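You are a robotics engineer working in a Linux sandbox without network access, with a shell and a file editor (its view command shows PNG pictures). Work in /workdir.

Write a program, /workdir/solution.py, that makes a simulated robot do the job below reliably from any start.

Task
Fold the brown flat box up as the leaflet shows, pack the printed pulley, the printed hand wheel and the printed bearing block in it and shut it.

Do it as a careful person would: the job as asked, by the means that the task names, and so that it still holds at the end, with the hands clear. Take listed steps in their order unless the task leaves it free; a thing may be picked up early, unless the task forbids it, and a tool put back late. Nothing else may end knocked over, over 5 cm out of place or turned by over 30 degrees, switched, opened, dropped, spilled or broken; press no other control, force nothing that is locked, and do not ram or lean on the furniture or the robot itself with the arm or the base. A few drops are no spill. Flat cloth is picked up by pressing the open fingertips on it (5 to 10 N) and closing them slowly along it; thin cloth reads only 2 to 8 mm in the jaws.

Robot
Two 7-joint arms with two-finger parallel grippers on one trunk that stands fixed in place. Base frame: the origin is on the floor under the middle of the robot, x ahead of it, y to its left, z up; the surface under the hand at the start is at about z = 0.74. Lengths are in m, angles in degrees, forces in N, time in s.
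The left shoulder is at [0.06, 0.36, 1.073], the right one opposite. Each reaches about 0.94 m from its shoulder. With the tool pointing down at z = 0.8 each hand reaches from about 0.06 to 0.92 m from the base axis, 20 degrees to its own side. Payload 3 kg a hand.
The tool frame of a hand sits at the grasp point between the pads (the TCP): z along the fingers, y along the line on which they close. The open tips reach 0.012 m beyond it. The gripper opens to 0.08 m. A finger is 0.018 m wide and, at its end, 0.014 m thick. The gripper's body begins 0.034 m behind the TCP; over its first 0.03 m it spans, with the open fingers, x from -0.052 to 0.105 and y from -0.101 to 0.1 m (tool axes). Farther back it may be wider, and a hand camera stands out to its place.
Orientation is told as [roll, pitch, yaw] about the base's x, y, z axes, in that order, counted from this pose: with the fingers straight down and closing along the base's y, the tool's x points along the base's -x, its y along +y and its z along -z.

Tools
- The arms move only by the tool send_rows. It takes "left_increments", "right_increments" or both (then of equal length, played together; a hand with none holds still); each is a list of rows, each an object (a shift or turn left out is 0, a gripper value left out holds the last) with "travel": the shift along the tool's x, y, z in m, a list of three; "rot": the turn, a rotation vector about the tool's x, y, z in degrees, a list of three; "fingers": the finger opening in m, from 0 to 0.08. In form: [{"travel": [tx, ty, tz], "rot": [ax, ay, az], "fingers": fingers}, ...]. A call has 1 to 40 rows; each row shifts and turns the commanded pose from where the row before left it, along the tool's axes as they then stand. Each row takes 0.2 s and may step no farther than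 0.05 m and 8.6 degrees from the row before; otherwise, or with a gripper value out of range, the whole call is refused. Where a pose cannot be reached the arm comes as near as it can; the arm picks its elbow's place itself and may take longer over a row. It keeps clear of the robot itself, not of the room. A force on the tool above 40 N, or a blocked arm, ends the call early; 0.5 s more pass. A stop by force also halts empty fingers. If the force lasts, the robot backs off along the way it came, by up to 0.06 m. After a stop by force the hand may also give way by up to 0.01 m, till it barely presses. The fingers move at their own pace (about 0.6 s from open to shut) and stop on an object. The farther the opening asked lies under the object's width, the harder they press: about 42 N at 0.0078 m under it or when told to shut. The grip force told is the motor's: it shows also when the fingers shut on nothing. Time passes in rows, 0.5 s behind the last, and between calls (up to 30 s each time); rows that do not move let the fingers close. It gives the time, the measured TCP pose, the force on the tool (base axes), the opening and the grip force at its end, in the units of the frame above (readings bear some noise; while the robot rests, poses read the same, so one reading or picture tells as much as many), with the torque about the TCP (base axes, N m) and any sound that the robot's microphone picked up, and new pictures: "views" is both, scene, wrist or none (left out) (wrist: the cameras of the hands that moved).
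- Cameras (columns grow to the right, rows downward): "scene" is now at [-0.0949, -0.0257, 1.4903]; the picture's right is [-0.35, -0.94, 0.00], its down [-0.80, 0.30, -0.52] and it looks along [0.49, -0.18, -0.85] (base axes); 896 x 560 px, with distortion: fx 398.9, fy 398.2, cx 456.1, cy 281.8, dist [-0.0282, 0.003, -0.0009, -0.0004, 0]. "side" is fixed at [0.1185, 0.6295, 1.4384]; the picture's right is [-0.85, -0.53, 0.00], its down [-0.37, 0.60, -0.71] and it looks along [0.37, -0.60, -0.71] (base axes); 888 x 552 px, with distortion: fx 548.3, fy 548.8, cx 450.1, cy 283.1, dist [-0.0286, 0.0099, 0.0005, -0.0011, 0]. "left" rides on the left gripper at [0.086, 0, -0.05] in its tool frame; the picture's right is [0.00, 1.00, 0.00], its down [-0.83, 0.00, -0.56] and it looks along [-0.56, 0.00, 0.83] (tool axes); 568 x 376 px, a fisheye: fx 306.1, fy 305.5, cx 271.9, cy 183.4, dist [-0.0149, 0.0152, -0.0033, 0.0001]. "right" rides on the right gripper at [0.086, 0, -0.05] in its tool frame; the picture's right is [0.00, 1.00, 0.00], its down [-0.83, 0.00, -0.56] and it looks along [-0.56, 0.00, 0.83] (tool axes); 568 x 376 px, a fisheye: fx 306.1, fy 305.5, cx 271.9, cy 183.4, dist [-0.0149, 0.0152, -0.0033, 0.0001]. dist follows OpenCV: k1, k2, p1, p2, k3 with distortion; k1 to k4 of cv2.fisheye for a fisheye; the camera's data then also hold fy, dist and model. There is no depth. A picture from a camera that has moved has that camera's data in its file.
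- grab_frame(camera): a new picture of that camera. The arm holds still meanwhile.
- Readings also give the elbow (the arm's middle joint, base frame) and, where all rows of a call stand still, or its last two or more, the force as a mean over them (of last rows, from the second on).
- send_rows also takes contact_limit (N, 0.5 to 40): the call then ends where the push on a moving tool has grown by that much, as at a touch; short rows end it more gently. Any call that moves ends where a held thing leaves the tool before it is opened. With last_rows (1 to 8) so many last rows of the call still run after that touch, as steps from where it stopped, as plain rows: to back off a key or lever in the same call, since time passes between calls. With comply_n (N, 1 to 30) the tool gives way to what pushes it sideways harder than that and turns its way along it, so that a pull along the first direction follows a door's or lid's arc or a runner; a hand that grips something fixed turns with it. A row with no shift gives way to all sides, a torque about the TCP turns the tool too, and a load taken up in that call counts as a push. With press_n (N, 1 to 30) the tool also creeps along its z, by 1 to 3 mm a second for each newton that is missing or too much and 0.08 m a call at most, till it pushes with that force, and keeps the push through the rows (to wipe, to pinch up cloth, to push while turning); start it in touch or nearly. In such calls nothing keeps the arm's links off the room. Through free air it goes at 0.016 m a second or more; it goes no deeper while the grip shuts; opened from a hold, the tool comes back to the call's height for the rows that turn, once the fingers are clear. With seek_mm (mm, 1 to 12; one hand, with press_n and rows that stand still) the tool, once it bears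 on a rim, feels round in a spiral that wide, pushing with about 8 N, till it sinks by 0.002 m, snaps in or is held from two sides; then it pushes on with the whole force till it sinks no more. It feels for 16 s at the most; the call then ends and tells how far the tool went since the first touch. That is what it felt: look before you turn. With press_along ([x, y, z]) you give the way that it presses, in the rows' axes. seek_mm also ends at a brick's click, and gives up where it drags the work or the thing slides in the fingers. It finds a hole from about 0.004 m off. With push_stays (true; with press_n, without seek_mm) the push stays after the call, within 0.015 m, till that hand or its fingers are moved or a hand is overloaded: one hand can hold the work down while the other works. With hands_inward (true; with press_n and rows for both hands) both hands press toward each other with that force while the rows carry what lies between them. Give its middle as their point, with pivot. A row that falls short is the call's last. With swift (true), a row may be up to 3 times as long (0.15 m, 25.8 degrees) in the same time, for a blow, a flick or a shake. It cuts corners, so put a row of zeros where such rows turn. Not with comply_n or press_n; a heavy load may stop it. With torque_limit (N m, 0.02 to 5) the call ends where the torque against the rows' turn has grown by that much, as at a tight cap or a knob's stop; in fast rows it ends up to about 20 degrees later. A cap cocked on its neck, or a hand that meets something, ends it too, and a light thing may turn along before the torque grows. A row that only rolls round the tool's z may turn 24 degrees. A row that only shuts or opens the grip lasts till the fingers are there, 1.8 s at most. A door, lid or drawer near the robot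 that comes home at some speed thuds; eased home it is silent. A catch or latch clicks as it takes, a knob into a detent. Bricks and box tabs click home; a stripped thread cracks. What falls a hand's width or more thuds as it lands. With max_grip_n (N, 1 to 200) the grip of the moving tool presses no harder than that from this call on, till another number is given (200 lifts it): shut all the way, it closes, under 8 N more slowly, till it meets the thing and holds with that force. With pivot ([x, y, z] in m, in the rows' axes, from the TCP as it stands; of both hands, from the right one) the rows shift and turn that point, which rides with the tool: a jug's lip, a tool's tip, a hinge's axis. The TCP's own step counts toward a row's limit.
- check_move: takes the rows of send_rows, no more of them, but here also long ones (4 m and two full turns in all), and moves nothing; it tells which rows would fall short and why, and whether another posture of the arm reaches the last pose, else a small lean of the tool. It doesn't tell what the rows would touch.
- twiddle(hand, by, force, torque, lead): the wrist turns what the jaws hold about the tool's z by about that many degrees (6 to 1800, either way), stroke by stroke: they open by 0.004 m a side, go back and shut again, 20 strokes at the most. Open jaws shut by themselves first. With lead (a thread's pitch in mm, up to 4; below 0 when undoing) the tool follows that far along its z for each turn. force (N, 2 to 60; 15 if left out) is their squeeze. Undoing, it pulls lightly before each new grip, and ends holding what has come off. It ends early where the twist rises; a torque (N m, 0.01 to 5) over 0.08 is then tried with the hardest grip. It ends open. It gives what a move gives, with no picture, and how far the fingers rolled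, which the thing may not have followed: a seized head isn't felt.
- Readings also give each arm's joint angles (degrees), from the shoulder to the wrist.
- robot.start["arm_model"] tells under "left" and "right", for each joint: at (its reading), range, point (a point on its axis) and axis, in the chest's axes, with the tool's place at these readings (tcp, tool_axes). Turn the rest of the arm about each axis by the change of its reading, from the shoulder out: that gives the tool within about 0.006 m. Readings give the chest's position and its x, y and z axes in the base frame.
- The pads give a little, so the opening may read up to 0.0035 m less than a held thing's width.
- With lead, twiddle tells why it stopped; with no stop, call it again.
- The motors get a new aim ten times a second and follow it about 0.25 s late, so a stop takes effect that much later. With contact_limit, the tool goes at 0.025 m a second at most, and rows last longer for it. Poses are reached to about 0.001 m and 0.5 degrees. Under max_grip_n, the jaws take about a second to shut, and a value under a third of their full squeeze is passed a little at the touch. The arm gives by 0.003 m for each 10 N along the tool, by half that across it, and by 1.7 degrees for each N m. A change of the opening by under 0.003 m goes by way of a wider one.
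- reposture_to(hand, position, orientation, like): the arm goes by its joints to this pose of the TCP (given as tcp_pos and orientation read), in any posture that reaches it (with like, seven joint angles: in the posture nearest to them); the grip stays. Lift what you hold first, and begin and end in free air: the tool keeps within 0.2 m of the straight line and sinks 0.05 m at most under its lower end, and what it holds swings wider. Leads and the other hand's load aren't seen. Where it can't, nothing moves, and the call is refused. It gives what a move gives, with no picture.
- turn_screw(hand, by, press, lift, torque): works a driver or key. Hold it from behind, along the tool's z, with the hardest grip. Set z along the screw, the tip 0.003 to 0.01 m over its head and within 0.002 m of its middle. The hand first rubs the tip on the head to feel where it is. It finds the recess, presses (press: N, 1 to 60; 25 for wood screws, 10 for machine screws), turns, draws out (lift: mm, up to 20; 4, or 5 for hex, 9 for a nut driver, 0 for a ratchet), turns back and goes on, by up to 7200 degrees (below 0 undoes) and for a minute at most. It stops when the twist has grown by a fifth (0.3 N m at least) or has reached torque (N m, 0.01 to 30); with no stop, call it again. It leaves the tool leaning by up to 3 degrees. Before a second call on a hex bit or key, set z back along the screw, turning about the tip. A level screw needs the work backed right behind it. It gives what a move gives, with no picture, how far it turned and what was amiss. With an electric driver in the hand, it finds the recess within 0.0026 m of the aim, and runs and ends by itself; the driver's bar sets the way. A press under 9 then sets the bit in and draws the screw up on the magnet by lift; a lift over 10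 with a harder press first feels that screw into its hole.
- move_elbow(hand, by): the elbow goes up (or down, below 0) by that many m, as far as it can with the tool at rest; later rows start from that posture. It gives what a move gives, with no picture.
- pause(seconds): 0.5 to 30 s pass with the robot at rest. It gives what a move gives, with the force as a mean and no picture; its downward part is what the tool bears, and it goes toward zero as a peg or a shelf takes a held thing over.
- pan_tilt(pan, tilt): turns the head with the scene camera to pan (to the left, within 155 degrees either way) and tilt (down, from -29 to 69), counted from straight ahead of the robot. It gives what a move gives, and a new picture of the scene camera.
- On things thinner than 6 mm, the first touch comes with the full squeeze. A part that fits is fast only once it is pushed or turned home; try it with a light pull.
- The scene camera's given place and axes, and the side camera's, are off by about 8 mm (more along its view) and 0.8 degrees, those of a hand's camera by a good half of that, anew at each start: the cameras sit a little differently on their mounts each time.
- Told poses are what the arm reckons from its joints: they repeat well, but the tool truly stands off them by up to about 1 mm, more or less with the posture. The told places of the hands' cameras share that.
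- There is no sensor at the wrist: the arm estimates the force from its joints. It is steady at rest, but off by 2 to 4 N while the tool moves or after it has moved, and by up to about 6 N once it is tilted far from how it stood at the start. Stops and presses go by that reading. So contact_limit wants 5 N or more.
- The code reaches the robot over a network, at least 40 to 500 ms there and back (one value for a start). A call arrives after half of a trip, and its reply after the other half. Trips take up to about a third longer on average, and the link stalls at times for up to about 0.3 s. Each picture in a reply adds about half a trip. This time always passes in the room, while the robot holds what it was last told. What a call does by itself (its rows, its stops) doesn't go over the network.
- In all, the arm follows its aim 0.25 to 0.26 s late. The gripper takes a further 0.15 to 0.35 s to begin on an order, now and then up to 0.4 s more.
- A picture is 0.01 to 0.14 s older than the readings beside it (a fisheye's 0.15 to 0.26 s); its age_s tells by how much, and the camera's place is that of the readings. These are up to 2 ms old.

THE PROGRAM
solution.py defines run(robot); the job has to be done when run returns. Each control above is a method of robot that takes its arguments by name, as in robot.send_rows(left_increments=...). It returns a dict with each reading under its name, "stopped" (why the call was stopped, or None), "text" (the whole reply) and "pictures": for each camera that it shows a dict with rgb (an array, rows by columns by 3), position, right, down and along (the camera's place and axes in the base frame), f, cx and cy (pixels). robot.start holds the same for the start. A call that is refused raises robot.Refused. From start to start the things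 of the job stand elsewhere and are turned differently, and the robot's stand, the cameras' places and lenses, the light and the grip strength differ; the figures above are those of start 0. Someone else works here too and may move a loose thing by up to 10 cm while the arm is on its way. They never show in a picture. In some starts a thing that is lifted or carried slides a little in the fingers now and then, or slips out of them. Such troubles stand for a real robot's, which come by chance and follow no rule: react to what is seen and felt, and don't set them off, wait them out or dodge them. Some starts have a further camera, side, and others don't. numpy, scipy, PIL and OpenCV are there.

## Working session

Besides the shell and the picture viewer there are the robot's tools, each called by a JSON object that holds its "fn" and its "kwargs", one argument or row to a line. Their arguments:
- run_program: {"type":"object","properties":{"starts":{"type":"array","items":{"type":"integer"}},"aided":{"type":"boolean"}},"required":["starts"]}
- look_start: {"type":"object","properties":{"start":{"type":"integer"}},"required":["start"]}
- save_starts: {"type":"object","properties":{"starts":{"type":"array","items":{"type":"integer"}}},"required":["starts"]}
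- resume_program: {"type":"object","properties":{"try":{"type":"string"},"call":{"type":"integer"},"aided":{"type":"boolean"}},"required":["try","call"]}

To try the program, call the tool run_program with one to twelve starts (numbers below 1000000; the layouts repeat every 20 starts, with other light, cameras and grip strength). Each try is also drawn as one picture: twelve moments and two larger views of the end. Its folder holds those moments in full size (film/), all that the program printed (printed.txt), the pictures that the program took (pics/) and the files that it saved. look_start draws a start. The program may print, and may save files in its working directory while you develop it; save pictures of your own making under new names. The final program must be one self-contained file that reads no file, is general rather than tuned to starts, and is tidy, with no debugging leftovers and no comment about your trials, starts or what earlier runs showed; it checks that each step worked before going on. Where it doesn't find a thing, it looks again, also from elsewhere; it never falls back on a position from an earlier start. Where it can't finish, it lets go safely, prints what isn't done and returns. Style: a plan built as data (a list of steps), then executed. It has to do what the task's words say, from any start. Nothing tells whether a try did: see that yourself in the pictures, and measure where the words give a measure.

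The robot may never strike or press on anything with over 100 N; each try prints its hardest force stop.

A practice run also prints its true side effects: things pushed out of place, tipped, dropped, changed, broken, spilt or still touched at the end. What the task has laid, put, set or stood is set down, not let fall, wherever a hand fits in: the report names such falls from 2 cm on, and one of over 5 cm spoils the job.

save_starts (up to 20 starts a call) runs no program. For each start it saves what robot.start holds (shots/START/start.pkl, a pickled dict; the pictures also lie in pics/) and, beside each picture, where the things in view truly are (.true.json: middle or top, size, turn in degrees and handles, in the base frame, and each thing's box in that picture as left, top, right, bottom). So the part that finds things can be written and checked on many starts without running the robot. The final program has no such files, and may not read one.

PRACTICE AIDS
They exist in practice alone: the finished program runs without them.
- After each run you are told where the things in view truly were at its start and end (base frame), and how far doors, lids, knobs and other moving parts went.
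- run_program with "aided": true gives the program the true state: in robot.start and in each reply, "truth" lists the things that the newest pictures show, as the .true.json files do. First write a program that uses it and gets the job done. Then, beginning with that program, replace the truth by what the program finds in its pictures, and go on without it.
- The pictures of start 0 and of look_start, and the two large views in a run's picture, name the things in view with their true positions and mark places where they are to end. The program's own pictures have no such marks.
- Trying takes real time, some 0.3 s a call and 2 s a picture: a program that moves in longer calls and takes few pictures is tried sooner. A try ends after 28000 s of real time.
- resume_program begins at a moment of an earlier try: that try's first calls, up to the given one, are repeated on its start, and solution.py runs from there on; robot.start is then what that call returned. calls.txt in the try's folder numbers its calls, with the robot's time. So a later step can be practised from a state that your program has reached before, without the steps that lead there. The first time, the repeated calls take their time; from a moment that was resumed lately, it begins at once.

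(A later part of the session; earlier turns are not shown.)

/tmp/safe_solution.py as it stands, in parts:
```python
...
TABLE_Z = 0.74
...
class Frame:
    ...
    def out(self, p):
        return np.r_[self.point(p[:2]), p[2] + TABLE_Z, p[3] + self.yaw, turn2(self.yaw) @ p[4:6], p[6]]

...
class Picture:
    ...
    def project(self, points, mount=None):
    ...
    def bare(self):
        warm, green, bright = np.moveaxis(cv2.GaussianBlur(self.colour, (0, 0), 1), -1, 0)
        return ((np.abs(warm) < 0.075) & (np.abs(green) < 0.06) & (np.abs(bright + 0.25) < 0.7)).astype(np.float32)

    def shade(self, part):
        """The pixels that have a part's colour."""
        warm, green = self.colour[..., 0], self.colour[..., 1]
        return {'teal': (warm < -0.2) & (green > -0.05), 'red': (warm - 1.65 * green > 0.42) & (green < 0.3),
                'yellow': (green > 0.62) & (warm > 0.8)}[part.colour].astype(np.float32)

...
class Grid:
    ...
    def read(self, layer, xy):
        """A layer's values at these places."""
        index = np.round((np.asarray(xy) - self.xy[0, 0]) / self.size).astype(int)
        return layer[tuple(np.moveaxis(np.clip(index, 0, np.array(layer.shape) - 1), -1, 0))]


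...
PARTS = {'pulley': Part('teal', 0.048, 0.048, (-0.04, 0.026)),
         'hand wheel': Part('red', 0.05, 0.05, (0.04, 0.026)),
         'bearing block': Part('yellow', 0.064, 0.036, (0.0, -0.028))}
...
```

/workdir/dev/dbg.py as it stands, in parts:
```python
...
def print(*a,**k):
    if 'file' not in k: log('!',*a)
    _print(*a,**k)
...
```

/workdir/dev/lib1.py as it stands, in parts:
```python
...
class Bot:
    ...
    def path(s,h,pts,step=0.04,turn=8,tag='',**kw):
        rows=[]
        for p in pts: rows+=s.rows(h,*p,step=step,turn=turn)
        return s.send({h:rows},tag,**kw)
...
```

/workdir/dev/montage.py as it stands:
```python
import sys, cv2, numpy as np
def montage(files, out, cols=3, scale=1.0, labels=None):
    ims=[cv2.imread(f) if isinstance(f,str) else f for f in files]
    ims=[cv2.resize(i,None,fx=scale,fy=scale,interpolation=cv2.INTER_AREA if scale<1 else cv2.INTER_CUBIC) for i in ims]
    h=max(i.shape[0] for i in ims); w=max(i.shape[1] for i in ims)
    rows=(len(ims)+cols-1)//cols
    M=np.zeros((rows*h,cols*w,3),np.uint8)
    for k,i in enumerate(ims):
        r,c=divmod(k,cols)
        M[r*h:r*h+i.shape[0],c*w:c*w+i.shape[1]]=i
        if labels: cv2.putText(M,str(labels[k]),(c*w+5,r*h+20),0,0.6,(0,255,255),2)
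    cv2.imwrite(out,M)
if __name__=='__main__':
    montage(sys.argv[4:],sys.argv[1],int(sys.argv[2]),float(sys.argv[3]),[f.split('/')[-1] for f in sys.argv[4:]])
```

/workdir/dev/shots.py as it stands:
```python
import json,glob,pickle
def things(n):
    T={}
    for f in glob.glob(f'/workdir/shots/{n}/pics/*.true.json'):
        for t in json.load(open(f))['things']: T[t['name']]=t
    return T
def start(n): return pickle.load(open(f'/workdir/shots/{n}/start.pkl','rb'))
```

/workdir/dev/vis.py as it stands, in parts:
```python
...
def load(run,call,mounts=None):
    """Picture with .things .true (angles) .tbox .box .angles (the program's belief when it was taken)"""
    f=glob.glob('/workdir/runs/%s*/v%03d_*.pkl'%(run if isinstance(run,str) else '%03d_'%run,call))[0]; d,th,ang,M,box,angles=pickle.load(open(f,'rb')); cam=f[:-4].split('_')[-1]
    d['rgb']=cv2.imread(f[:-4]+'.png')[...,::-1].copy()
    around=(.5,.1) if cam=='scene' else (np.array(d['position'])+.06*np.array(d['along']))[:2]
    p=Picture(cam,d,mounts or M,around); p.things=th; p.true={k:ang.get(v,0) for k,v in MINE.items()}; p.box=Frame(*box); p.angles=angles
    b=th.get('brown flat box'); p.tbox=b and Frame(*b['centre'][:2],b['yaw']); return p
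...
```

```bash
cd /workdir; ls runs/064_start125 | head -80; cat runs/064_start125/log.txt | cut -c1-200 | grep -v '^ *go' | head -150; cat dev/dbg.py; cat dev/vis.py
```

```text
calls.txt
film
film.png
log.txt
pics
printed.txt
solution.py
state.jsonl
text.txt
v005_scene.pkl
v005_scene.png
v008_right.pkl
v008_right.png
v011_right.pkl
v011_right.png
v014_right.pkl
v014_right.png
v017_scene.pkl
v017_scene.png
v019_scene.pkl
v019_scene.png
v055_scene.pkl
v055_scene.png
v058_right.pkl
v058_right.png
v061_scene.pkl
v061_scene.png
v063_scene.pkl
v063_scene.png
v071_scene.pkl
v071_scene.png
v074_right.pkl
v074_right.png
v077_scene.pkl
v077_scene.png
v079_scene.pkl
v079_scene.png
v084_scene.pkl
v084_scene.png
v087_right.pkl
v087_right.png
v090_scene.pkl
v090_scene.png
v092_scene.pkl
v092_scene.png
v097_scene.pkl
v097_scene.png
v100_right.pkl
v100_right.png
v103_scene.pkl
v103_scene.png
v105_scene.pkl
v105_scene.png
v140_scene.pkl
v140_scene.png
v143_right.pkl
v143_right.png
v146_scene.pkl
v146_scene.png
v150_scene.pkl
v150_scene.png
v153_right.pkl
v153_right.png
v156_scene.pkl
v156_scene.png
v159_scene.pkl
v159_scene.png
v172_scene.pkl
v172_scene.png
v175_right.pkl
v175_right.png
v177_scene.pkl
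v177_scene.png
v180_scene.pkl
v180_scene.png
v193_scene.pkl
v193_scene.png
v196_right.pkl
v196_right.png
v198_scene.pkl
>c0 t0 find the flat box J1 [15 1]
  c1 t4 rest L[550.4 500.5 219.5] e[0.4 0.5 -0.5] F[-3 -1 -2] R[549.9 -299.9 219.6] e[-0.1 0.1 -0.4] F[-1 2 1]  | box=[555 124 0] y6 t0
  c6 t13 view R[522.3 160.7 181.3] e[1.0 -0.5 1.3] F[-1 -0 0] w79.5  | 
  c9 t18 view R[512.1 136.9 181.2] e[1.3 -0.9 1.2] F[-1 1 0] w79.5  | 
  c12 t23 view R[529.7 121.4 181.1] e[0.7 -1.2 1.1] F[-0 1 -0] w79.5  | 
  c15 t28 rest R[550.4 -299.2 220.3] e[0.4 0.8 0.3] F[-0 0 -0]  | 
< ok find the flat box sh0.96 (0.554 0.123 6) err[1 1] 0.1 
>c17 t30 fold the near side up J1 [-23 12]
  c18 t35 fold_side L[26.5 45.4 30.9] e[1.5 0.4 0.9] F[-2 1 -2] R[-155.7 -50.1 100.3] e[1.8 -0.1 0.3] F[1 2 -1]  | box=[1 1 0] y0 t0
  c20 t37 pin L[25.4 45.5 10.8] e[0.4 0.5 -0.1] F[-3 1 -2]  | 
  c21 t39 pin L[25.2 45.2 6.0] e[4.7 -1.5 8.6] F[4 -3 17]  | 
  c22 t39 pin L[25.2 45.2 5.9] e[4.1 -0.2 10.3] F[-2 1 21]  | 
  c23 t40 pin L[25.1 45.3 5.8] e[5.7 -0.5 11.9] F[2 -2 24]  | 
  c24 t41 start_panel R[-156.3 -17.1 40.9] e[1.2 0.9 0.9] F[-0 1 1]  | 
  c25 t43 feel_floor R[-138.1 -17.8 7.0] e[1.4 0.2 1.0] F[-1 1 -1]  | 
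  c26 t44 feel_floor R[-138.8 -17.8 2.8] e[0.7 0.2 1.3] F[-1 -0 3]  | 
  c27 t45 feel_floor R[-139.6 -18.0 7.5] e[-0.1 0.0 -0.5] F[-1 0 -1]  | 
  c28 t47 feel_rim R[-156.7 -17.7 1.5] e[-0.2 0.3 -0.7] F[0 1 -0]  | 
  c29 t48 feel_rim R[-156.4 -17.9 0.7] e[0.1 0.1 0.0] F[1 1 -1]  | 
  c30 t49 feel_rim R[-151.1 -18.1 1.0] e[0.4 -0.1 0.3] F[-0 1 0]  | 
  c31 t50 feel_rim R[-149.8 -18.0 1.2] e[-0.3 -0.0 0.5] F[-2 1 1]  | 
  c32 t51 feel_rim R[-149.5 -18.1 1.2] e[-2.0 -0.1 0.5] F[-7 0 2]  | 
  c33 t56 lift_panel R[-139.5 -18.4 30.1] e[-3.4 -1.4 -1.7] F[-11 -6 0]  | Ls=35
  c34 t57 lift_panel R[-159.0 -17.9 28.7] e[0.5 0.1 -0.0] F[1 0 -0]  | Ls=12 box=[2 1 0] y0 t0
  c35 t58 feel_rim R[-155.7 -18.7 1.6] e[0.8 -0.7 -0.6] F[0 2 1]  | 
  c36 t59 feel_rim R[-156.6 -17.3 1.0] e[-0.1 0.7 0.3] F[-0 1 1]  | 
  c37 t61 feel_rim R[-152.1 -17.3 1.6] e[-0.6 0.7 0.9] F[-0 -0 -0]  | box=[1 1 0] y0 t0
  c38 t62 feel_rim R[-150.1 -17.0 1.2] e[-0.6 1.0 0.5] F[0 1 -1]  | 
  c39 t63 feel_rim R[-148.5 -17.1 1.0] e[-1.0 0.9 0.3] F[-2 2 -0]  | Ls=11
  c40 t64 feel_rim R[-148.0 -17.1 1.1] e[-2.5 0.9 0.4] F[-5 1 1]  | box=[2 1 0] y0 t0
  c41 t67 sweep_panel R[-119.4 -17.3 38.1] e[-2.2 0.3 1.3] F[-6 -1 4]  | Ls=66
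  c42 t70 pause  | 
  c43 t71 sweep_panel R[-119.2 -17.3 38.2] e[-2.0 0.3 1.4] F[-6 -0 4]  | 
  c44 t72 sweep_panel R[-160.0 -17.7 41.6] e[-0.5 0.3 0.6] F[1 0 0]  | Ls=35
  c45 t73 finish_panel R[-160.1 -65.5 10.4] e[-0.6 0.5 0.4] F[-0 1 0]  | 
  c46 t78 sweep_panel R[-65.6 -64.3 31.6] e[-1.8 1.9 2.0] F[-4 3 4]  | Ls=135 box=[4 1 0] y2 t0
  c47 t79 sweep_panel R[-64.8 -64.4 30.9] e[-1.0 1.9 3.8] F[-3 3 6]  | Lbe=-2 Lfe=-2 Ls=136
  c48 t80 sweep_panel R[-63.7 -64.2 29.7] e[0.1 2.1 5.1] F[-2 3 9]  | Lbe=-5 Lfe=-5 Ls=138
  c49 t90 pause  | Lbe=-8 Lfe=-8 Ls=138
  c50 t91 sweep_panel R[-65.4 -64.7 31.0] e[-1.5 1.5 1.4] F[-3 2 1]  | Lbe=-4 Lfe=-4 Ls=136
  c51 t94 sweep_panel R[-159.7 -65.5 46.7] e[-0.2 0.5 0.7] F[-0 2 0]  | Lbe=-1 Lfe=-1 Ls=82
  c52 t98 rest L[32.8 377.0 218.8] e[-2.0 1.4 -1.2] F[-2 -1 -1] R[-48.8 -419.6 219.5] e[-1.0 0.4 -0.5] F[-0 1 0]  | box=[1 1 0] y2 t0
  c56 t106 view R[-17.0 -30.5 179.2] e[0.1 -0.4 -0.8] F[0 2 1] w79.5  | 
  c59 t110 rest R[-48.0 -420.7 219.5] e[-0.3 -0.6 -0.5] F[1 1 0]  | 
< ok fold the near side up sh0.97 (0.553 0.122 8) err[2 1] -0.3 Ls=83/82
>c61 t112 make room for the far side J1 [-47 6]
  c62 t116 slide R[-98.4 -28.8 86.0] e[-1.1 1.2 2.8] F[1 1 1] w35.2  | box=[2 1 0] y-0 t0
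  c64 t118 slide R[-91.2 -28.5 36.2] e[-0.4 1.5 3.0] F[-1 1 1] w35.2  | 
  c65 t119 grip_card R[-91.4 -28.9 35.7] e[-0.6 1.1 2.5] F[-0 1 -0] w2.6/23  | box=[1 2 0] y-0 t0
  c66 t121 slide R[-146.5 0.2 35.5] e[-0.5 1.4 2.3] F[1 1 0] w2.6/23  | box=[-51 18 1] y-8 t0
  c67 t122 slide R[-91.5 -28.6 35.5] e[-0.7 1.4 2.3] F[1 1 0] w35.5  | box=[-0 3 0] y0 t0
  c68 t124 slide R[-98.0 -29.4 85.0] e[-0.7 0.6 1.8] F[-1 1 1] w35.5  | 
  c69 t127 rest L[49.8 370.0 219.9] e[-0.2 -0.0 -0.1] F[-2 -0 -2] R[49.8 -430.4 220.2] e[-0.2 -0.4 0.2] F[-1 2 1]  | 
  c72 t132 view R[-0.5 -21.2 178.0] e[0.2 0.1 -2.0] F[0 1 -0] w79.9  | 
  c75 t137 rest R[50.3 -430.6 219.6] e[0.3 -0.6 -0.4] F[-0 1 0]  | 
< ok make room for the far side sh0.97 (0.498 0.131 1) err[2 2] -0.7 
>c77 t138 fold the far side up J1 [-47 7]
  c78 t143 fold_side R[-26.2 -43.9 31.7] e[-1.2 1.1 1.7] F[2 2 1] L[157.1 50.0 99.2] e[-0.4 -0.0 -0.8] F[-2 -1 -1]  | box=[2 2 0] y-1 t0
! fold the far side up: something on the table has been moved
  c80 t146 let_go L[157.1 50.0 200.1] e[0.0 0.0 0.1] F[-1 -1 -2] R[-26.1 -43.5 161.7] e[0.0 0.5 -0.0] F[-0 1 0]  | 
  c81 t149 rest L[55.9 368.2 219.9] e[0.1 0.1 -0.1] F[-1 0 -1] R[47.2 -430.9 221.7] e[0.6 1.0 1.7] F[0 1 -0]  | 
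  c85 t156 view R[-0.2 -22.8 179.1] e[-0.9 -0.1 -0.9] F[-0 1 -0] w79.9  | 
  c88 t160 rest R[46.5 -432.3 220.3] e[-0.1 -0.4 0.3] F[-0 2 0]  | 
< FAIL fold the far side up sh0.97 (0.499 0.131 1) err[1 2] -0.7 Rs=-0/0
>c90 t162 fold the far side up J1 [-43 7]
  c91 t166 fold_side R[-23.7 -44.2 31.1] e[1.3 0.8 1.1] F[0 -0 1] L[156.7 49.5 100.1] e[-0.8 -0.5 0.1] F[-1 0 -1]  | box=[1 2 0] y-1 t0
! fold the far side up: something on the table has been moved
  c93 t169 let_go L[157.0 48.9 200.1] e[0.3 -0.6 0.1] F[-2 -0 -3] R[-23.7 -43.9 161.9] e[0.0 0.3 0.8] F[0 1 0]  | 
  c94 t173 rest L[54.5 367.3 218.7] e[-1.1 -0.8 -1.3] F[-2 -0 -2] R[45.9 -431.7 219.7] e[-0.5 0.1 -0.3] F[-1 1 0]  | 
  c98 t179 view R[1.1 -22.4 180.4] e[0.6 0.2 0.4] F[-0 2 1] w79.9  | 
  c101 t184 rest R[46.3 -432.4 219.3] e[-0.1 -0.5 -0.7] F[-1 2 0]  | 
< FAIL fold the far side up sh0.97 (0.499 0.131 1) err[1 2] -0.7 Rs=-0/0
>c103 t185 fold the far side up J1 [-37 7]
  c104 t190 fold_side R[-25.9 -45.2 28.3] e[-0.9 -0.2 -1.7] F[1 1 2] L[156.9 49.2 100.2] e[-0.6 -0.8 0.2] F[0 0 -0]  | 
  c106 t191 pin R[-25.8 -45.1 10.9] e[-0.8 -0.1 -0.0] F[1 -0 0]  | 
  c107 t193 pin R[-25.8 -45.6 5.9] e[0.4 1.8 7.6] F[-1 1 17]  | 
  c108 t194 pin R[-25.8 -45.6 5.8] e[0.7 2.3 10.7] F[-0 3 22]  | 
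  c109 t195 pin R[-25.8 -45.6 5.7] e[-0.0 1.4 11.7] F[-3 -0 25]  | 
  c110 t196 start_panel L[157.9 17.0 41.2] e[0.4 -1.0 1.2] F[-1 -1 -1]  | 
  c111 t197 feel_floor L[138.7 17.2 6.3] e[-0.8 -0.8 0.3] F[-0 -0 -2]  | 
  c112 t199 feel_floor L[140.0 17.7 3.0] e[0.5 -0.3 1.5] F[-4 -1 3]  | 
  c113 t200 feel_floor L[140.2 18.2 8.2] e[0.7 0.2 0.2] F[-0 0 -1]  | 
  c114 t201 feel_rim L[156.7 18.3 2.4] e[0.2 0.3 0.0] F[-1 1 -1]  | 
  c115 t202 feel_rim L[156.9 18.1 0.4] e[0.4 0.1 -0.5] F[-2 -1 -1]  | 
  c116 t204 feel_rim L[152.2 17.4 0.9] e[0.7 -0.6 0.0] F[1 0 -0]  | 
  c117 t205 feel_rim L[151.3 18.0 1.5] e[1.8 0.0 0.6] F[4 0 -0]  | box=[1 2 0] y0 t0
  c118 t210 lift_panel L[141.5 20.0 29.0] e[3.4 1.7 0.0] F[6 3 -2]  | Rs=34 box=[0 2 0] y0 t0
  c119 t211 lift_panel L[159.4 17.8 28.1] e[-0.1 -0.2 -0.6] F[-1 -1 -0]  | Rs=11
  c120 t212 feel_rim L[156.6 17.2 2.4] e[0.1 -0.8 0.0] F[-1 0 -1]  | 
  c121 t213 feel_rim L[157.1 18.5 0.7] e[0.6 0.5 -0.2] F[1 -0 -2]  | 
  c122 t214 feel_rim L[152.2 18.0 0.7] e[0.7 -0.0 -0.2] F[0 -0 -1]  | 
  c123 t215 feel_rim L[149.8 18.0 0.7] e[0.3 0.0 -0.2] F[0 -1 -2]  | 
  c124 t216 feel_rim L[149.4 18.2 0.6] e[1.9 0.2 -0.3] F[2 0 -1]  | 
  c125 t220 sweep_panel L[121.2 19.4 37.1] e[2.7 1.2 2.0] F[5 -1 2]  | Rs=64 box=[-1 2 0] y1 t0
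  c126 t222 pause  | 
  c127 t223 sweep_panel L[121.2 19.4 37.0] e[2.7 1.2 1.9] F[5 -0 3]  | 
  c128 t224 sweep_panel L[159.5 18.5 40.0] e[-0.0 0.5 -1.0] F[-1 0 -0]  | Rs=34
  c129 t226 finish_panel L[160.0 66.9 10.4] e[0.5 0.9 0.4] F[-3 1 -1]  | 
  c130 t231 sweep_panel L[64.3 65.8 31.4] e[1.6 -0.5 2.7] F[0 -2 4]  | Rs=134 box=[-4 4 0] y4 t0
  c131 t232 sweep_panel L[63.8 65.9 30.5] e[1.2 -0.3 4.3] F[-2 0 8]  | Rbe=-2 Rfe=-2 Rs=135
  c132 t233 sweep_panel L[64.4 66.2 28.4] e[1.8 -0.0 4.7] F[-2 -0 9]  | Rbe=-4 Rfe=-4 Rs=137
  c133 t234 sweep_panel L[64.0 66.1 27.1] e[1.4 -0.2 5.9] F[-2 -0 10]  | Rbe=-6 Rfe=-6 Rs=138
  c134 t244 pause  | Rbe=-9 Rfe=-9 Rs=139
  c135 t245 sweep_panel L[64.3 67.2 30.0] e[1.7 1.0 1.3] F[1 -0 -2]  | Rbe=-2 Rfe=-2 Rs=135 box=[-5 4 0] y4 t0
  c136 t248 sweep_panel L[159.2 66.3 46.1] e[-0.3 0.3 0.1] F[-0 2 -0]  | Rbe=-1 Rfe=-1 Rs=82
  c137 t252 rest L[57.0 368.6 219.4] e[1.2 0.6 -0.6] F[-3 -1 -2] R[45.3 -432.8 219.6] e[-1.0 -0.8 -0.4] F[1 1 0]  | box=[-6 3 0] y4 t0
  c141 t259 view R[-4.9 -19.4 181.0] e[-0.2 0.6 1.0] F[1 1 -1] w79.5  | 
  c144 t263 rest R[46.2 -432.5 219.8] e[-0.1 -0.5 -0.2] F[1 2 0]  | 
< ok fold the far side up sh0.95 (0.492 0.133 6) err[1 1] -0.6 Rs=84/82
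>c146 t265 make room for the ears J1 [-37 3]
  c147 t266 rest L[93.6 359.6 220.8] e[-0.1 -0.0 0.8] F[-1 1 -0] R[15.1 -437.2 219.8] e[-0.1 -0.7 -0.2] F[0 1 -0]  | box=[1 1 0] y-1 t0
  c151 t273 view R[0.9 -22.0 180.5] e[0.9 -0.3 0.5] F[1 1 -0] w79.9  | 
  c154 t278 rest R[14.8 -437.3 220.1] e[-0.4 -0.7 0.1] F[-1 1 -1]  | 
< ok make room for the ears sh0.95 (0.492 0.133 6) err[1 1] -0.6 
>c156 t279 fold the near front ear in J1 [-37 1]
  c157 t283 fold_ear L[55.2 294.2 30.6] e[0.2 -0.8 0.6] F[-2 0 -0] R[-91.6 -88.3 130.3] e[-1.2 0.0 0.3] F[-0 0 0] w30.0  | 
  c158 t284 fold_ear R[-98.2 -133.0 80.8] e[-1.3 0.3 -0.0] F[0 1 0] w30.0  | 
  c160 t286 pin L[55.7 294.8 10.4] e[0.7 -0.2 0.0] F[-0 0 1]  | 
  c161 t288 pin L[55.2 294.5 5.1] e[3.4 -0.3 7.0] F[-1 -1 17]  | box=[1 1 1] y-1 t0
  c162 t288 pin L[55.2 294.4 5.0] e[5.2 -0.0 10.1] F[1 -2 22]  | 
  c163 t290 fold_ear R[-90.1 -133.5 30.9] e[0.4 -0.2 -0.3] F[-0 1 0] w30.0  | 
  c164 t291 grip_card R[-90.4 -133.8 31.1] e[0.1 -0.5 -0.1] F[1 0 1] w2.6/23  | Lfe=0
  c165 t295 fold_ear R[-68.0 -46.1 34.6] e[1.5 2.4 0.6] F[3 8 -0] w2.6/23  | Lfe=152 box=[2 1 1] y-1 t1 lid=2
  c166 t301 pause  | 
  c167 t303 fold_ear R[-44.2 -86.0 37.7] e[1.6 0.7 0.7] F[3 3 3] w2.6/23  | Lfe=92 box=[1 1 1] y-1 t0 lid=1
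  c168 t305 fold_ear R[-44.6 -86.3 38.0] e[1.3 0.5 1.0] F[0 1 0] w24.8  | Lfe=89
  c169 t308 fold_ear R[-51.1 -86.1 91.4] e[1.9 0.6 -0.2] F[1 2 -1] w24.8  | 
  c170 t311 rest L[94.2 359.8 219.9] e[0.4 0.3 -0.1] F[-1 0 -1] R[17.9 -435.9 221.7] e[2.9 0.7 1.7] F[0 1 0]  | box=[0 1 1] y0 t0 bw=-1
  c173 t317 view R[23.0 -124.4 180.3] e[0.7 1.3 0.3] F[-0 2 0] w79.5  | 
  c176 t322 rest R[16.8 -436.3 221.5] e[1.7 0.3 1.5] F[1 -0 -1]  | 
< ok fold the near front ear in sh0.95 (0.490 0.133 6) err[2 1] 0.0 Lfe=92/89
>c177 t322 fold the far front ear in J1 [-36 -18]
  c178 t326 fold_ear L[54.5 295.5 30.1] e[-0.5 0.5 0.1] F[-3 -2 -3] R[91.0 -87.5 130.2] e[1.0 0.8 0.2] F[0 0 -0] w30.0  | box=[2 1 1] y0 t0
  c179 t327 fold_ear R[96.9 -133.1 81.5] e[1.2 0.2 0.5] F[-0 1 1] w30.0  | 
  c181 t329 pin L[55.3 295.2 10.2] e[0.3 0.2 -0.2] F[-1 1 -1]  | 
  c182 t330 pin L[55.0 295.6 5.3] e[3.3 0.8 7.2] F[-1 -1 16]  | 
  c183 t331 pin L[55.0 295.6 5.2] e[4.1 1.4 9.4] F[-1 0 25]  | 
  c184 t332 fold_ear R[90.0 -133.4 31.8] e[-0.1 -0.1 0.5] F[-0 1 -0] w30.0  | 
  c185 t334 grip_card R[90.7 -133.8 31.4] e[0.7 -0.5 0.1] F[1 -2 0] w2.6/23  | Rfe=0 Rs=84
  c186 t338 fold_ear R[68.4 -48.6 33.9] e[-0.6 0.0 0.2] F[-1 -2 -0] w2.6/23  | Rfe=151 box=[1 1 1] y-1 t0 lid=-0
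  c187 t344 pause  | 
  c188 t346 fold_ear R[45.2 -86.4 36.7] e[-0.1 0.3 0.2] F[1 1 0] w2.6/23  | Rfe=92 box=[1 1 1] y0 t0
  c189 t347 fold_ear R[44.8 -86.6 36.9] e[-0.5 0.1 0.4] F[0 2 -0] w24.8  | Rfe=88 Rs=83 box=[1 1 1] y-1 t0
  c190 t349 fold_ear R[51.4 -86.3 91.6] e[-0.2 0.4 0.5] F[0 1 -0] w24.8  | 
  c191 t352 rest L[98.4 359.2 219.6] e[0.4 0.1 -0.4] F[-1 0 -2] R[13.9 -435.7 219.0] e[-0.7 0.9 -1.0] F[0 2 0]  | box=[1 0 0] y0 t0 bw=0
  c194 t357 view R[23.2 -125.1 180.0] e[0.2 0.8 0.0] F[1 1 1] w79.9  | 
  c197 t362 rest R[14.2 -436.4 219.8] e[-0.4 0.2 -0.2] F[0 -0 -1]  | 
< ok fold the far front ear in sh0.96 (0.489 0.132 6) err[2 1] 0.0 Rfe=90/88
>c198 t362 fold the near back ear in J1 [-35 -5]
  c199 t367 fold_ear L[54.0 295.8 30.1] e[-1.0 0.8 0.1] F[-3 -1 -1] R[-90.3 89.8 129.7] e[0.2 1.5 -0.3] F[1 1 0] w30.0  | box=[2 1 0] y0 t0

# ---- development add-on
import pickle, json, sys
LOG=open('log.txt','a'); ST=open('state.jsonl','a'); TXT=open('text.txt','a')
def log(*a): print(*a,file=LOG,flush=True)
def f4(v): return '['+' '.join('%.1f'%(x*1000) for x in v)+']'
def f1(v): return '['+' '.join('%.0f'%x for x in v)+']'
SHORT={'right side':'Rs','left side':'Ls','right back ear':'Rbe','left back ear':'Lbe','right front ear':'Rfe','left front ear':'Lfe','front wall':'fw','wall top':'top','inner wall':'in','back wall':'bw','lid':'lid','lid flap':'flap','right lid wing':'Rw','left lid wing':'Lw'}
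MINE={'far side':'Rs','near side':'Ls','far back ear':'Rbe','near back ear':'Lbe','far front ear':'Rfe','near front ear':'Lfe','front':'fw','top':'top','inner':'in','back':'bw','lid':'lid','flap':'flap','far wing':'Rw','near wing':'Lw'}
class Truth:
    def __init__(s): s.ang={}; s.things={}; s.shown={}; s.n=0; s.calls=0; s.job=None; s.part=None; s.pics=[]; s.share=0
    def take(s,r):
        for t in r.get('truth') or []:
            n=t['name']; s.things[n]=t
            if n.startswith('brown flat box ') and 'now' in t: s.ang[SHORT[n[15:]]]=t['now']
    def news(s,fr):
        A=dict(s.ang)
        if 'brown flat box' in s.things:
            b=s.things['brown flat box']; A['box']='%s y%.0f t%s'%(f1(np.r_[fr.local(b['centre'][:2]),b['centre'][2]-.741]*1000),b['yaw']-fr.yaw,b['tilt'])
        if s.part in s.things: t=s.things[s.part]; A['part']='%s t%s'%(f1(np.r_[fr.local(t['centre'][:2]),t['centre'][2]-.74]*1000),t['tilt'])
        out=[]
        for k,v in sorted(A.items()):
            o=s.shown.get(k,0.0)
            if (v!=o) if isinstance(v,str) else abs(v-o)>0.7: out.append('%s=%s'%(k,v if isinstance(v,str) else '%.0f'%v)); s.shown[k]=v
        return ' '.join(out)
T=Truth()
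class Spy:
    def __init__(s,r):
        global STATE
        s._r=r; s.start=r.start; s.Refused=r.Refused; T.take(r.start)
        if r.start['clock']>1: _,T.calls,STATE=min(STATES,key=lambda x:abs(x[0]-r.start['clock'])); log('resumed',T.calls,r.start['clock'])
    def __getattr__(s,k):
        f=getattr(s._r,k)
        def g(**kw):
            r=f(**kw); T.calls+=1; T.take(r); print('--',T.calls,k,'\n'+r['text'],file=TXT,flush=True)
            return r
        return g
def report(arms,fr,hands,tag=''):
    known=('clock','left_','right_','chest','head','left joints','right joints','stops so far','the force on the tool changed by as much')
    extra=[l[:130] for l in arms.last['text'].split('\n') if l and not l.startswith(known)]
    s=''
    for h in hands:
        m=fr.into(arms.measured(h)); e=m-fr.into(arms.aim[h]); F=arms.force(h); F=np.r_[F[:2]@turn2(fr.yaw),F[2]]
        s+=' %s%s e%s F%s'%(h[0].upper(),f4(m[:3]),f4(e[:3]),f1(F))+(' w%.1f'%(m[6]*1000) if m[6]>0.001 else '')+('/%.0f'%arms.last[h+'_grasp_force'] if m[6]>.001 and arms.last[h+'_grasp_force']>4 else '')+(' rot%s'%f1(e[3:6]) if abs(e[3:6]).max()>1.5 else '')
    log('  c%d t%.0f'%(T.calls,arms.last['clock']),tag+s,'STOP' if arms.last['stopped'] else '',*extra,'|',T.news(fr))
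_move=Arms.move
def move(self,ways,*a,**k):
    r=_move(self,ways,*a,**k); f=sys._getframe(1)
    while f.f_code.co_name in('go','approach','lower'): f=f.f_back
    report(self,T.job.box,ways,f.f_code.co_name); return r
Arms.move=move
_pause=Arms.pause
def pause(self,seconds):
    _pause(self,seconds)
    if seconds>1: report(self,T.job.box,[],'pause')
Arms.pause=pause
_picture=Eyes.picture
def picture(self,camera):
    p=_picture(self,camera); name='v%03d_%s'%(T.calls,camera); T.pics.append(name)
    cv2.imwrite(name+'.png',p.data['rgb'][...,::-1])
    pickle.dump(({k:v for k,v in p.data.items() if k!='rgb'},T.things,T.ang,{k:v.copy() for k,v in self.mounts.items()},[*self.box.xy,self.box.yaw],self.angles),open(name+'.pkl','wb')); return p
Eyes.picture=picture
_fit=fit_box
def fit_box(*a,**k):
    r=_fit(*a,**k); T.share=r[2]; return r
def state(job,number):
    print(json.dumps(dict(call=T.calls,number=number,box=[*job.box.xy,job.box.yaw],angles=job.angles,mounts={k:v.tolist() for k,v in job.mounts.items()},aim={k:v.tolist() for k,v in job.arms.aim.items()},clicks=job.arms.clicks,curled=job.curled,stage=job.stage,goals=[[*g.xy,g.yaw] for g in job.goals],head=job.head)),file=ST,flush=True)
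_attempt=attempt
def attempt(job,step,*tasks):
    task=tasks[-1]
    if task is step.action: state(job,ALL.index(step)); log('>c%d t%.0f'%(T.calls,job.arms.last['clock']),step.name,'J1',f1([job.arms.joints(h)[0] for h in HANDS])); T.pics=[]
    T.part='printed '+task[1] if 'pack' in step.name else None
    r=_attempt(job,step,*tasks)
    if task is step.check:
        b=T.things.get('brown flat box'); o='(%.3f %.3f %.0f)'%(*job.box.xy,job.box.yaw)
        if b: o+=' err%s %.1f'%(f1(job.box.local(b['centre'][:2])*1000),b['yaw']-job.box.yaw)
        focus=[MINE[k] for k in task[1:2] if k in MINE]
        o+=' '+' '.join('%s=%.0f/%.0f'%(MINE[k],v,T.ang.get(MINE[k],-99)) for k,v in job.angles.items() if MINE[k] in focus or abs(v-T.ang.get(MINE[k],v))>5 or not b)
        if 'pack' in step.name:
            t=T.things.get('printed '+task[1]); p=job.table.parts.get(task[1]); o+=' part %s true %s'%(p and f1(job.box.local(p.xy)*1000),t and f1(np.r_[job.box.local(t['centre'][:2]),t['centre'][2]-.74]*1000))
        log('<','ok' if r else 'FAIL',step.name,'sh%.2f'%T.share,o)
    return r
_print=print
def print(*a,**k):
    if 'file' not in k: log('!',*a)
    _print(*a,**k)
_init=Job.__init__
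def init(self,robot):
    _init(self,robot); T.job=self
    if 'STATE' in globals():
        self.box=Frame(*STATE['box']); self.angles=STATE['angles']; self.mounts.update({k:np.array(v) for k,v in STATE['mounts'].items()})
        self.arms.clicks=STATE['clicks']; self.curled=STATE.get('curled',STATE['angles'].get('inner',0)>20)
        self.stage=STATE.get('stage'); self.goals=[Frame(*g) for g in STATE.get('goals',[])]; self.head=tuple(STATE.get('head') or HEAD_AIMS[0])
        if STATE['call']!=T.calls: return
        self.arms.aim={k:np.array(v) for k,v in STATE['aim'].items()}
        self.scene=self.picture('scene'); self.table=Table(self.scene,self.box,self.angles)
Job.__init__=init
ALL=list(PLAN); _run=run
def run(robot):
    robot=Spy(robot); PLAN[:]=ALL[(lambda S:S.get('number',0)+(S.get('number',0)>3 and 'stage' not in S))(globals().get('STATE',{})):globals().get('UNTIL',99)]
    _run(robot)
"""offline helpers"""
import sys,pickle,glob,json,time; sys.path.insert(0,'/workdir/dev')
exec(''.join(open('/workdir/dev/'+f).read() for f in('core.py','vision.py','steps.py')))
from shots import *
from montage import montage
MINE={'far side':'Rs','near side':'Ls','far back ear':'Rbe','near back ear':'Lbe','far front ear':'Rfe','near front ear':'Lfe','front':'fw','top':'top','inner':'in','back':'bw','lid':'lid','flap':'flap','far wing':'Rw','near wing':'Lw'}
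def load(run,call,mounts=None):
    """Picture with .things .true (angles) .tbox .box .angles (the program's belief when it was taken)"""
    f=glob.glob('/workdir/runs/%s*/v%03d_*.pkl'%(run if isinstance(run,str) else '%03d_'%run,call))[0]; d,th,ang,M,box,angles=pickle.load(open(f,'rb')); cam=f[:-4].split('_')[-1]
    d['rgb']=cv2.imread(f[:-4]+'.png')[...,::-1].copy()
    around=(.5,.1) if cam=='scene' else (np.array(d['position'])+.06*np.array(d['along']))[:2]
    p=Picture(cam,d,mounts or M,around); p.things=th; p.true={k:ang.get(v,0) for k,v in MINE.items()}; p.box=Frame(*box); p.angles=angles
    b=th.get('brown flat box'); p.tbox=b and Frame(*b['centre'][:2],b['yaw']); return p
def draw(pic,box,angles,scale=2,search=0.003,crop=True):
    im=cv2.resize(pic.data['rgb'][...,::-1],None,fx=scale,fy=scale,interpolation=cv2.INTER_CUBIC); rims=folded(box,angles)
    for r in rims.values():
        for u in pic.project(r[1]): cv2.circle(im,tuple(np.round((u+.5)*scale-.5).astype(int)),0,(255,0,0),-1)
    idx,n,e,_=pic.edges(rims,search); P=np.concatenate(list(rims.values()),1); u=pic.project(P[idx]); d=e-(u*n).sum(1)
    for q,dd in zip(u+n*d[:,None],d): cv2.circle(im,tuple(np.round((q+.5)*scale-.5).astype(int)),1,(0,255,0) if abs(dd)<1.2 else (0,0,255),-1)
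    if crop:
        a=pic.project(P[0]); lo=np.maximum(a.min(0)-25,0)*scale; hi=(a.max(0)+25)*scale; im=im[int(lo[1]):int(hi[1]),int(lo[0]):int(hi[0])]
    return im
def new_mounts(): return {'scene':np.zeros(6),'right':np.zeros(6),'left':np.zeros(6)}
def fm(m): return '[%s | %s]'%(' '.join('%.1f'%x for x in m[:3]*1000),' '.join('%.2f'%x for x in np.degrees(m[3:])))
```

```bash
cd /workdir; ls runs/064_start125/*.png | sed 's/.*\///' | tr '\n' ' '; cat > /tmp/t125.py <<'P'
import sys; sys.path.insert(0,'/workdir/dev')
exec(open('/workdir/dev/vis.py').read())
ims=[]
for a,b in ((71,79),(313,321)):
    import glob
    try: A=load('064_start125',a)
    except Exception as e: print(e); continue
    B=load('064_start125',b)
    card=B.card()*A.bare(); parts=[B.shade(p)*A.bare() for p in PARTS.values()]
    o=lambda m: cv2.morphologyEx(m.astype(np.float32),cv2.MORPH_OPEN,np.ones((2,2),np.uint8))
    print(a,b,o(card).sum(),[o(p).sum() for p in parts])
    im=B.data['rgb'][...,::-1].copy()
    im[o(card)>0]=(255,0,255)
    for p in parts: im[o(p)>0]=(0,0,255)
    ims.append(im)
cv2.imwrite('/tmp/a.png',np.vstack(ims))
P
python3 /tmp/t125.py
```

```text
film.png v005_scene.png v008_right.png v011_right.png v014_right.png v017_scene.png v019_scene.png v055_scene.png v058_right.png v061_scene.png v063_scene.png v071_scene.png v074_right.png v077_scene.png v079_scene.png v084_scene.png v087_right.png v090_scene.png v092_scene.png v097_scene.png v100_right.png v103_scene.png v105_scene.png v140_scene.png v143_right.png v146_scene.png v150_scene.png v153_right.png v156_scene.png v159_scene.png v172_scene.png v175_right.png v177_scene.png v180_scene.png v193_scene.png v196_right.png v198_scene.png v201_scene.png v214_scene.png v217_right.png v219_scene.png v222_scene.png v235_scene.png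 v238_right.png v240_scene.png v242_scene.png v270_scene.png v273_right.png v275_scene.png v277_scene.png v314_scene.png v317_right.png v319_scene.png v321_scene.png v325_scene.png v328_right.png v331_scene.png v333_scene.png v337_scene.png v340_right.png v342_scene.png v344_scene.png v348_scene.png v351_right.png v354_scene.png 71 79 0.0 [np.float32(0.0), np.float32(23.0), np.float32(0.0)]
list index out of range
```

```bash
cd /workdir; sed -i 's/((71,79),(313,321))/((71,79),(84,92),(314,321),(325,333),(337,344))/; s/np.vstack(ims)/np.vstack([ims[0],ims[2]])/' /tmp/t125.py; python3 /tmp/t125.py
```

```text
71 79 0.0 [np.float32(0.0), np.float32(23.0), np.float32(0.0)]
84 92 0.0 [np.float32(0.0), np.float32(21.0), np.float32(0.0)]
314 321 0.0 [np.float32(0.0), np.float32(14.0), np.float32(16.0)]
325 333 0.0 [np.float32(0.0), np.float32(17.0), np.float32(14.0)]
337 344 4.0 [np.float32(0.0), np.float32(23.0), np.float32(15.0)]
```

View /tmp/a.png

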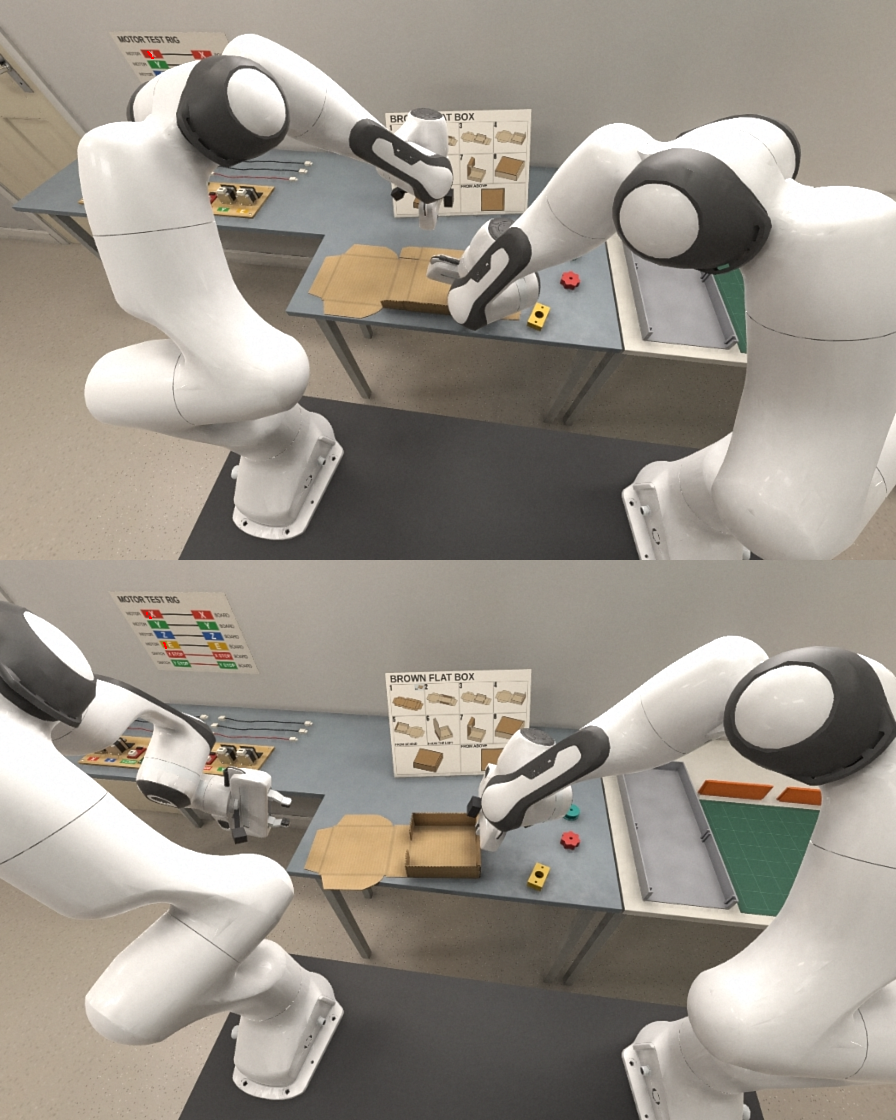

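```bash
cd /workdir; cat > /tmp/t126.py <<'P'
import sys,re,os; sys.path.insert(0,'/workdir/dev')
exec(open('/workdir/dev/vis.py').read())
from multiprocessing import Pool
AREA=np.array([(0.2,-0.55,TABLE_Z),(0.85,-0.55,TABLE_Z),(0.85,0.6,TABLE_Z),(0.2,0.6,TABLE_Z)])
def one(d):
    run=os.path.basename(d); out=[]
    calls=open(d+'/calls.txt').read().split('\n')
    names=sorted(glob.glob(d+'/v*_scene.png'),key=lambda f:int(re.findall(r'v(\d+)_',f)[-1]))
    A=None
    log=open(d+'/log.txt').read()
    rests={int(c) for c in re.findall(r'c(\d+) t\d+ rest',log)}
    ends={int(c) for c in re.findall(r'^>c(\d+)',log,re.M)}
    for f in names:
        n=int(re.findall(r'v(\d+)_',f)[-1]); B=load(run,n)
        # a scan picture is followed by a view or a step start; approximate: not an expect picture if previous log line is 'rest' and next is 'view'
        m=re.findall(r'^  c(\d+) t\d+ (\w+)',log,re.M); prev=[w for c,w in m if int(c)<n][-2:]; 
        scan = A is None or (prev[-1:]==['rest'] and prev[:1]!=['view'])
        if scan: A=B; continue
        fresh=np.max([B.card()]+[6*B.shade(p) for p in PARTS.values()],axis=0)*A.bare()
        fresh=cv2.morphologyEx(fresh,cv2.MORPH_OPEN,np.ones((2,2),np.uint8))
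        mask=np.zeros(B.shape,np.uint8); cv2.fillConvexPoly(mask,B.project(AREA).astype(np.int32),1)
        if fresh.sum()>15:
            yy,xx=np.nonzero(fresh); out.append('%s %d %s all %.0f area %.0f at %.0f,%.0f'%(run,n,prev[-1],fresh.sum(),(fresh*mask).sum(),np.median(xx),np.median(yy)))
    return out
with Pool(4) as P:
    for o in P.map(one,sorted(glob.glob('/workdir/runs/064_*'))): print('\n'.join(o))
P
OMP_NUM_THREADS=1 python3 /tmp/t126.py; grep -c 'has been moved' runs/064*/printed.txt runs/059*/printed.txt runs/058*/printed.txt | grep -v ':0'; cat dev/layouts.txt | head -30
```

```text
064_start120 537 pause all 474 area 474 at 426,256
064_start122 552 pause all 872 area 872 at 380,239
064_start123 589 pause all 426 area 426 at 397,252
064_start125 19 fold_side all 60 area 0 at 156,56
064_start125 79 fold_side all 138 area 0 at 150,54
064_start125 92 fold_side all 126 area 0 at 150,54
064_start125 105 fold_side all 78 area 0 at 150,53
064_start125 321 raise_back all 182 area 0 at 163,82
064_start125 333 raise_back all 191 area 0 at 163,81
064_start125 344 raise_back all 234 area 0 at 151,58
064_start126 298 raise_back all 24 area 0 at 130,60
064_start126 550 pause all 298 area 298 at 426,252
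064_start127 575 pause all 714 area 714 at 384,254
064_start128 558 pause all 379 area 379 at 382,247
064_start129 561 pause all 511 area 511 at 401,246
064_start131 526 pause all 329 area 329 at 413,249

064_start135 546 pause all 604 area 604 at 361,242
064_start138 536 pause all 701 area 701 at 389,244
runs/064_start125/printed.txt:5
LAYOUTS={0: [0.352, 0.003], 1: [0.525, 0.082], 2: [0.466, 0.125], 3: [0.401, 0.124], 4: [0.518, 0.104], 5: [0.555, 0.124], 6: [0.473, 0.158], 7: [0.398, 0.258], 8: [0.474, 0.153], 9: [0.425, 0.117], 10: [0.456, 0.218], 11: [0.504, 0.071], 12: [0.413, 0.177], 13: [0.581, 0.018], 14: [0.514, 0.09], 15: [0.527, 0.221], 16: [0.441, 0.073], 17: [0.541, 0.047], 18: [0.398, 0.236], 19: [0.47, 0.148]}
```

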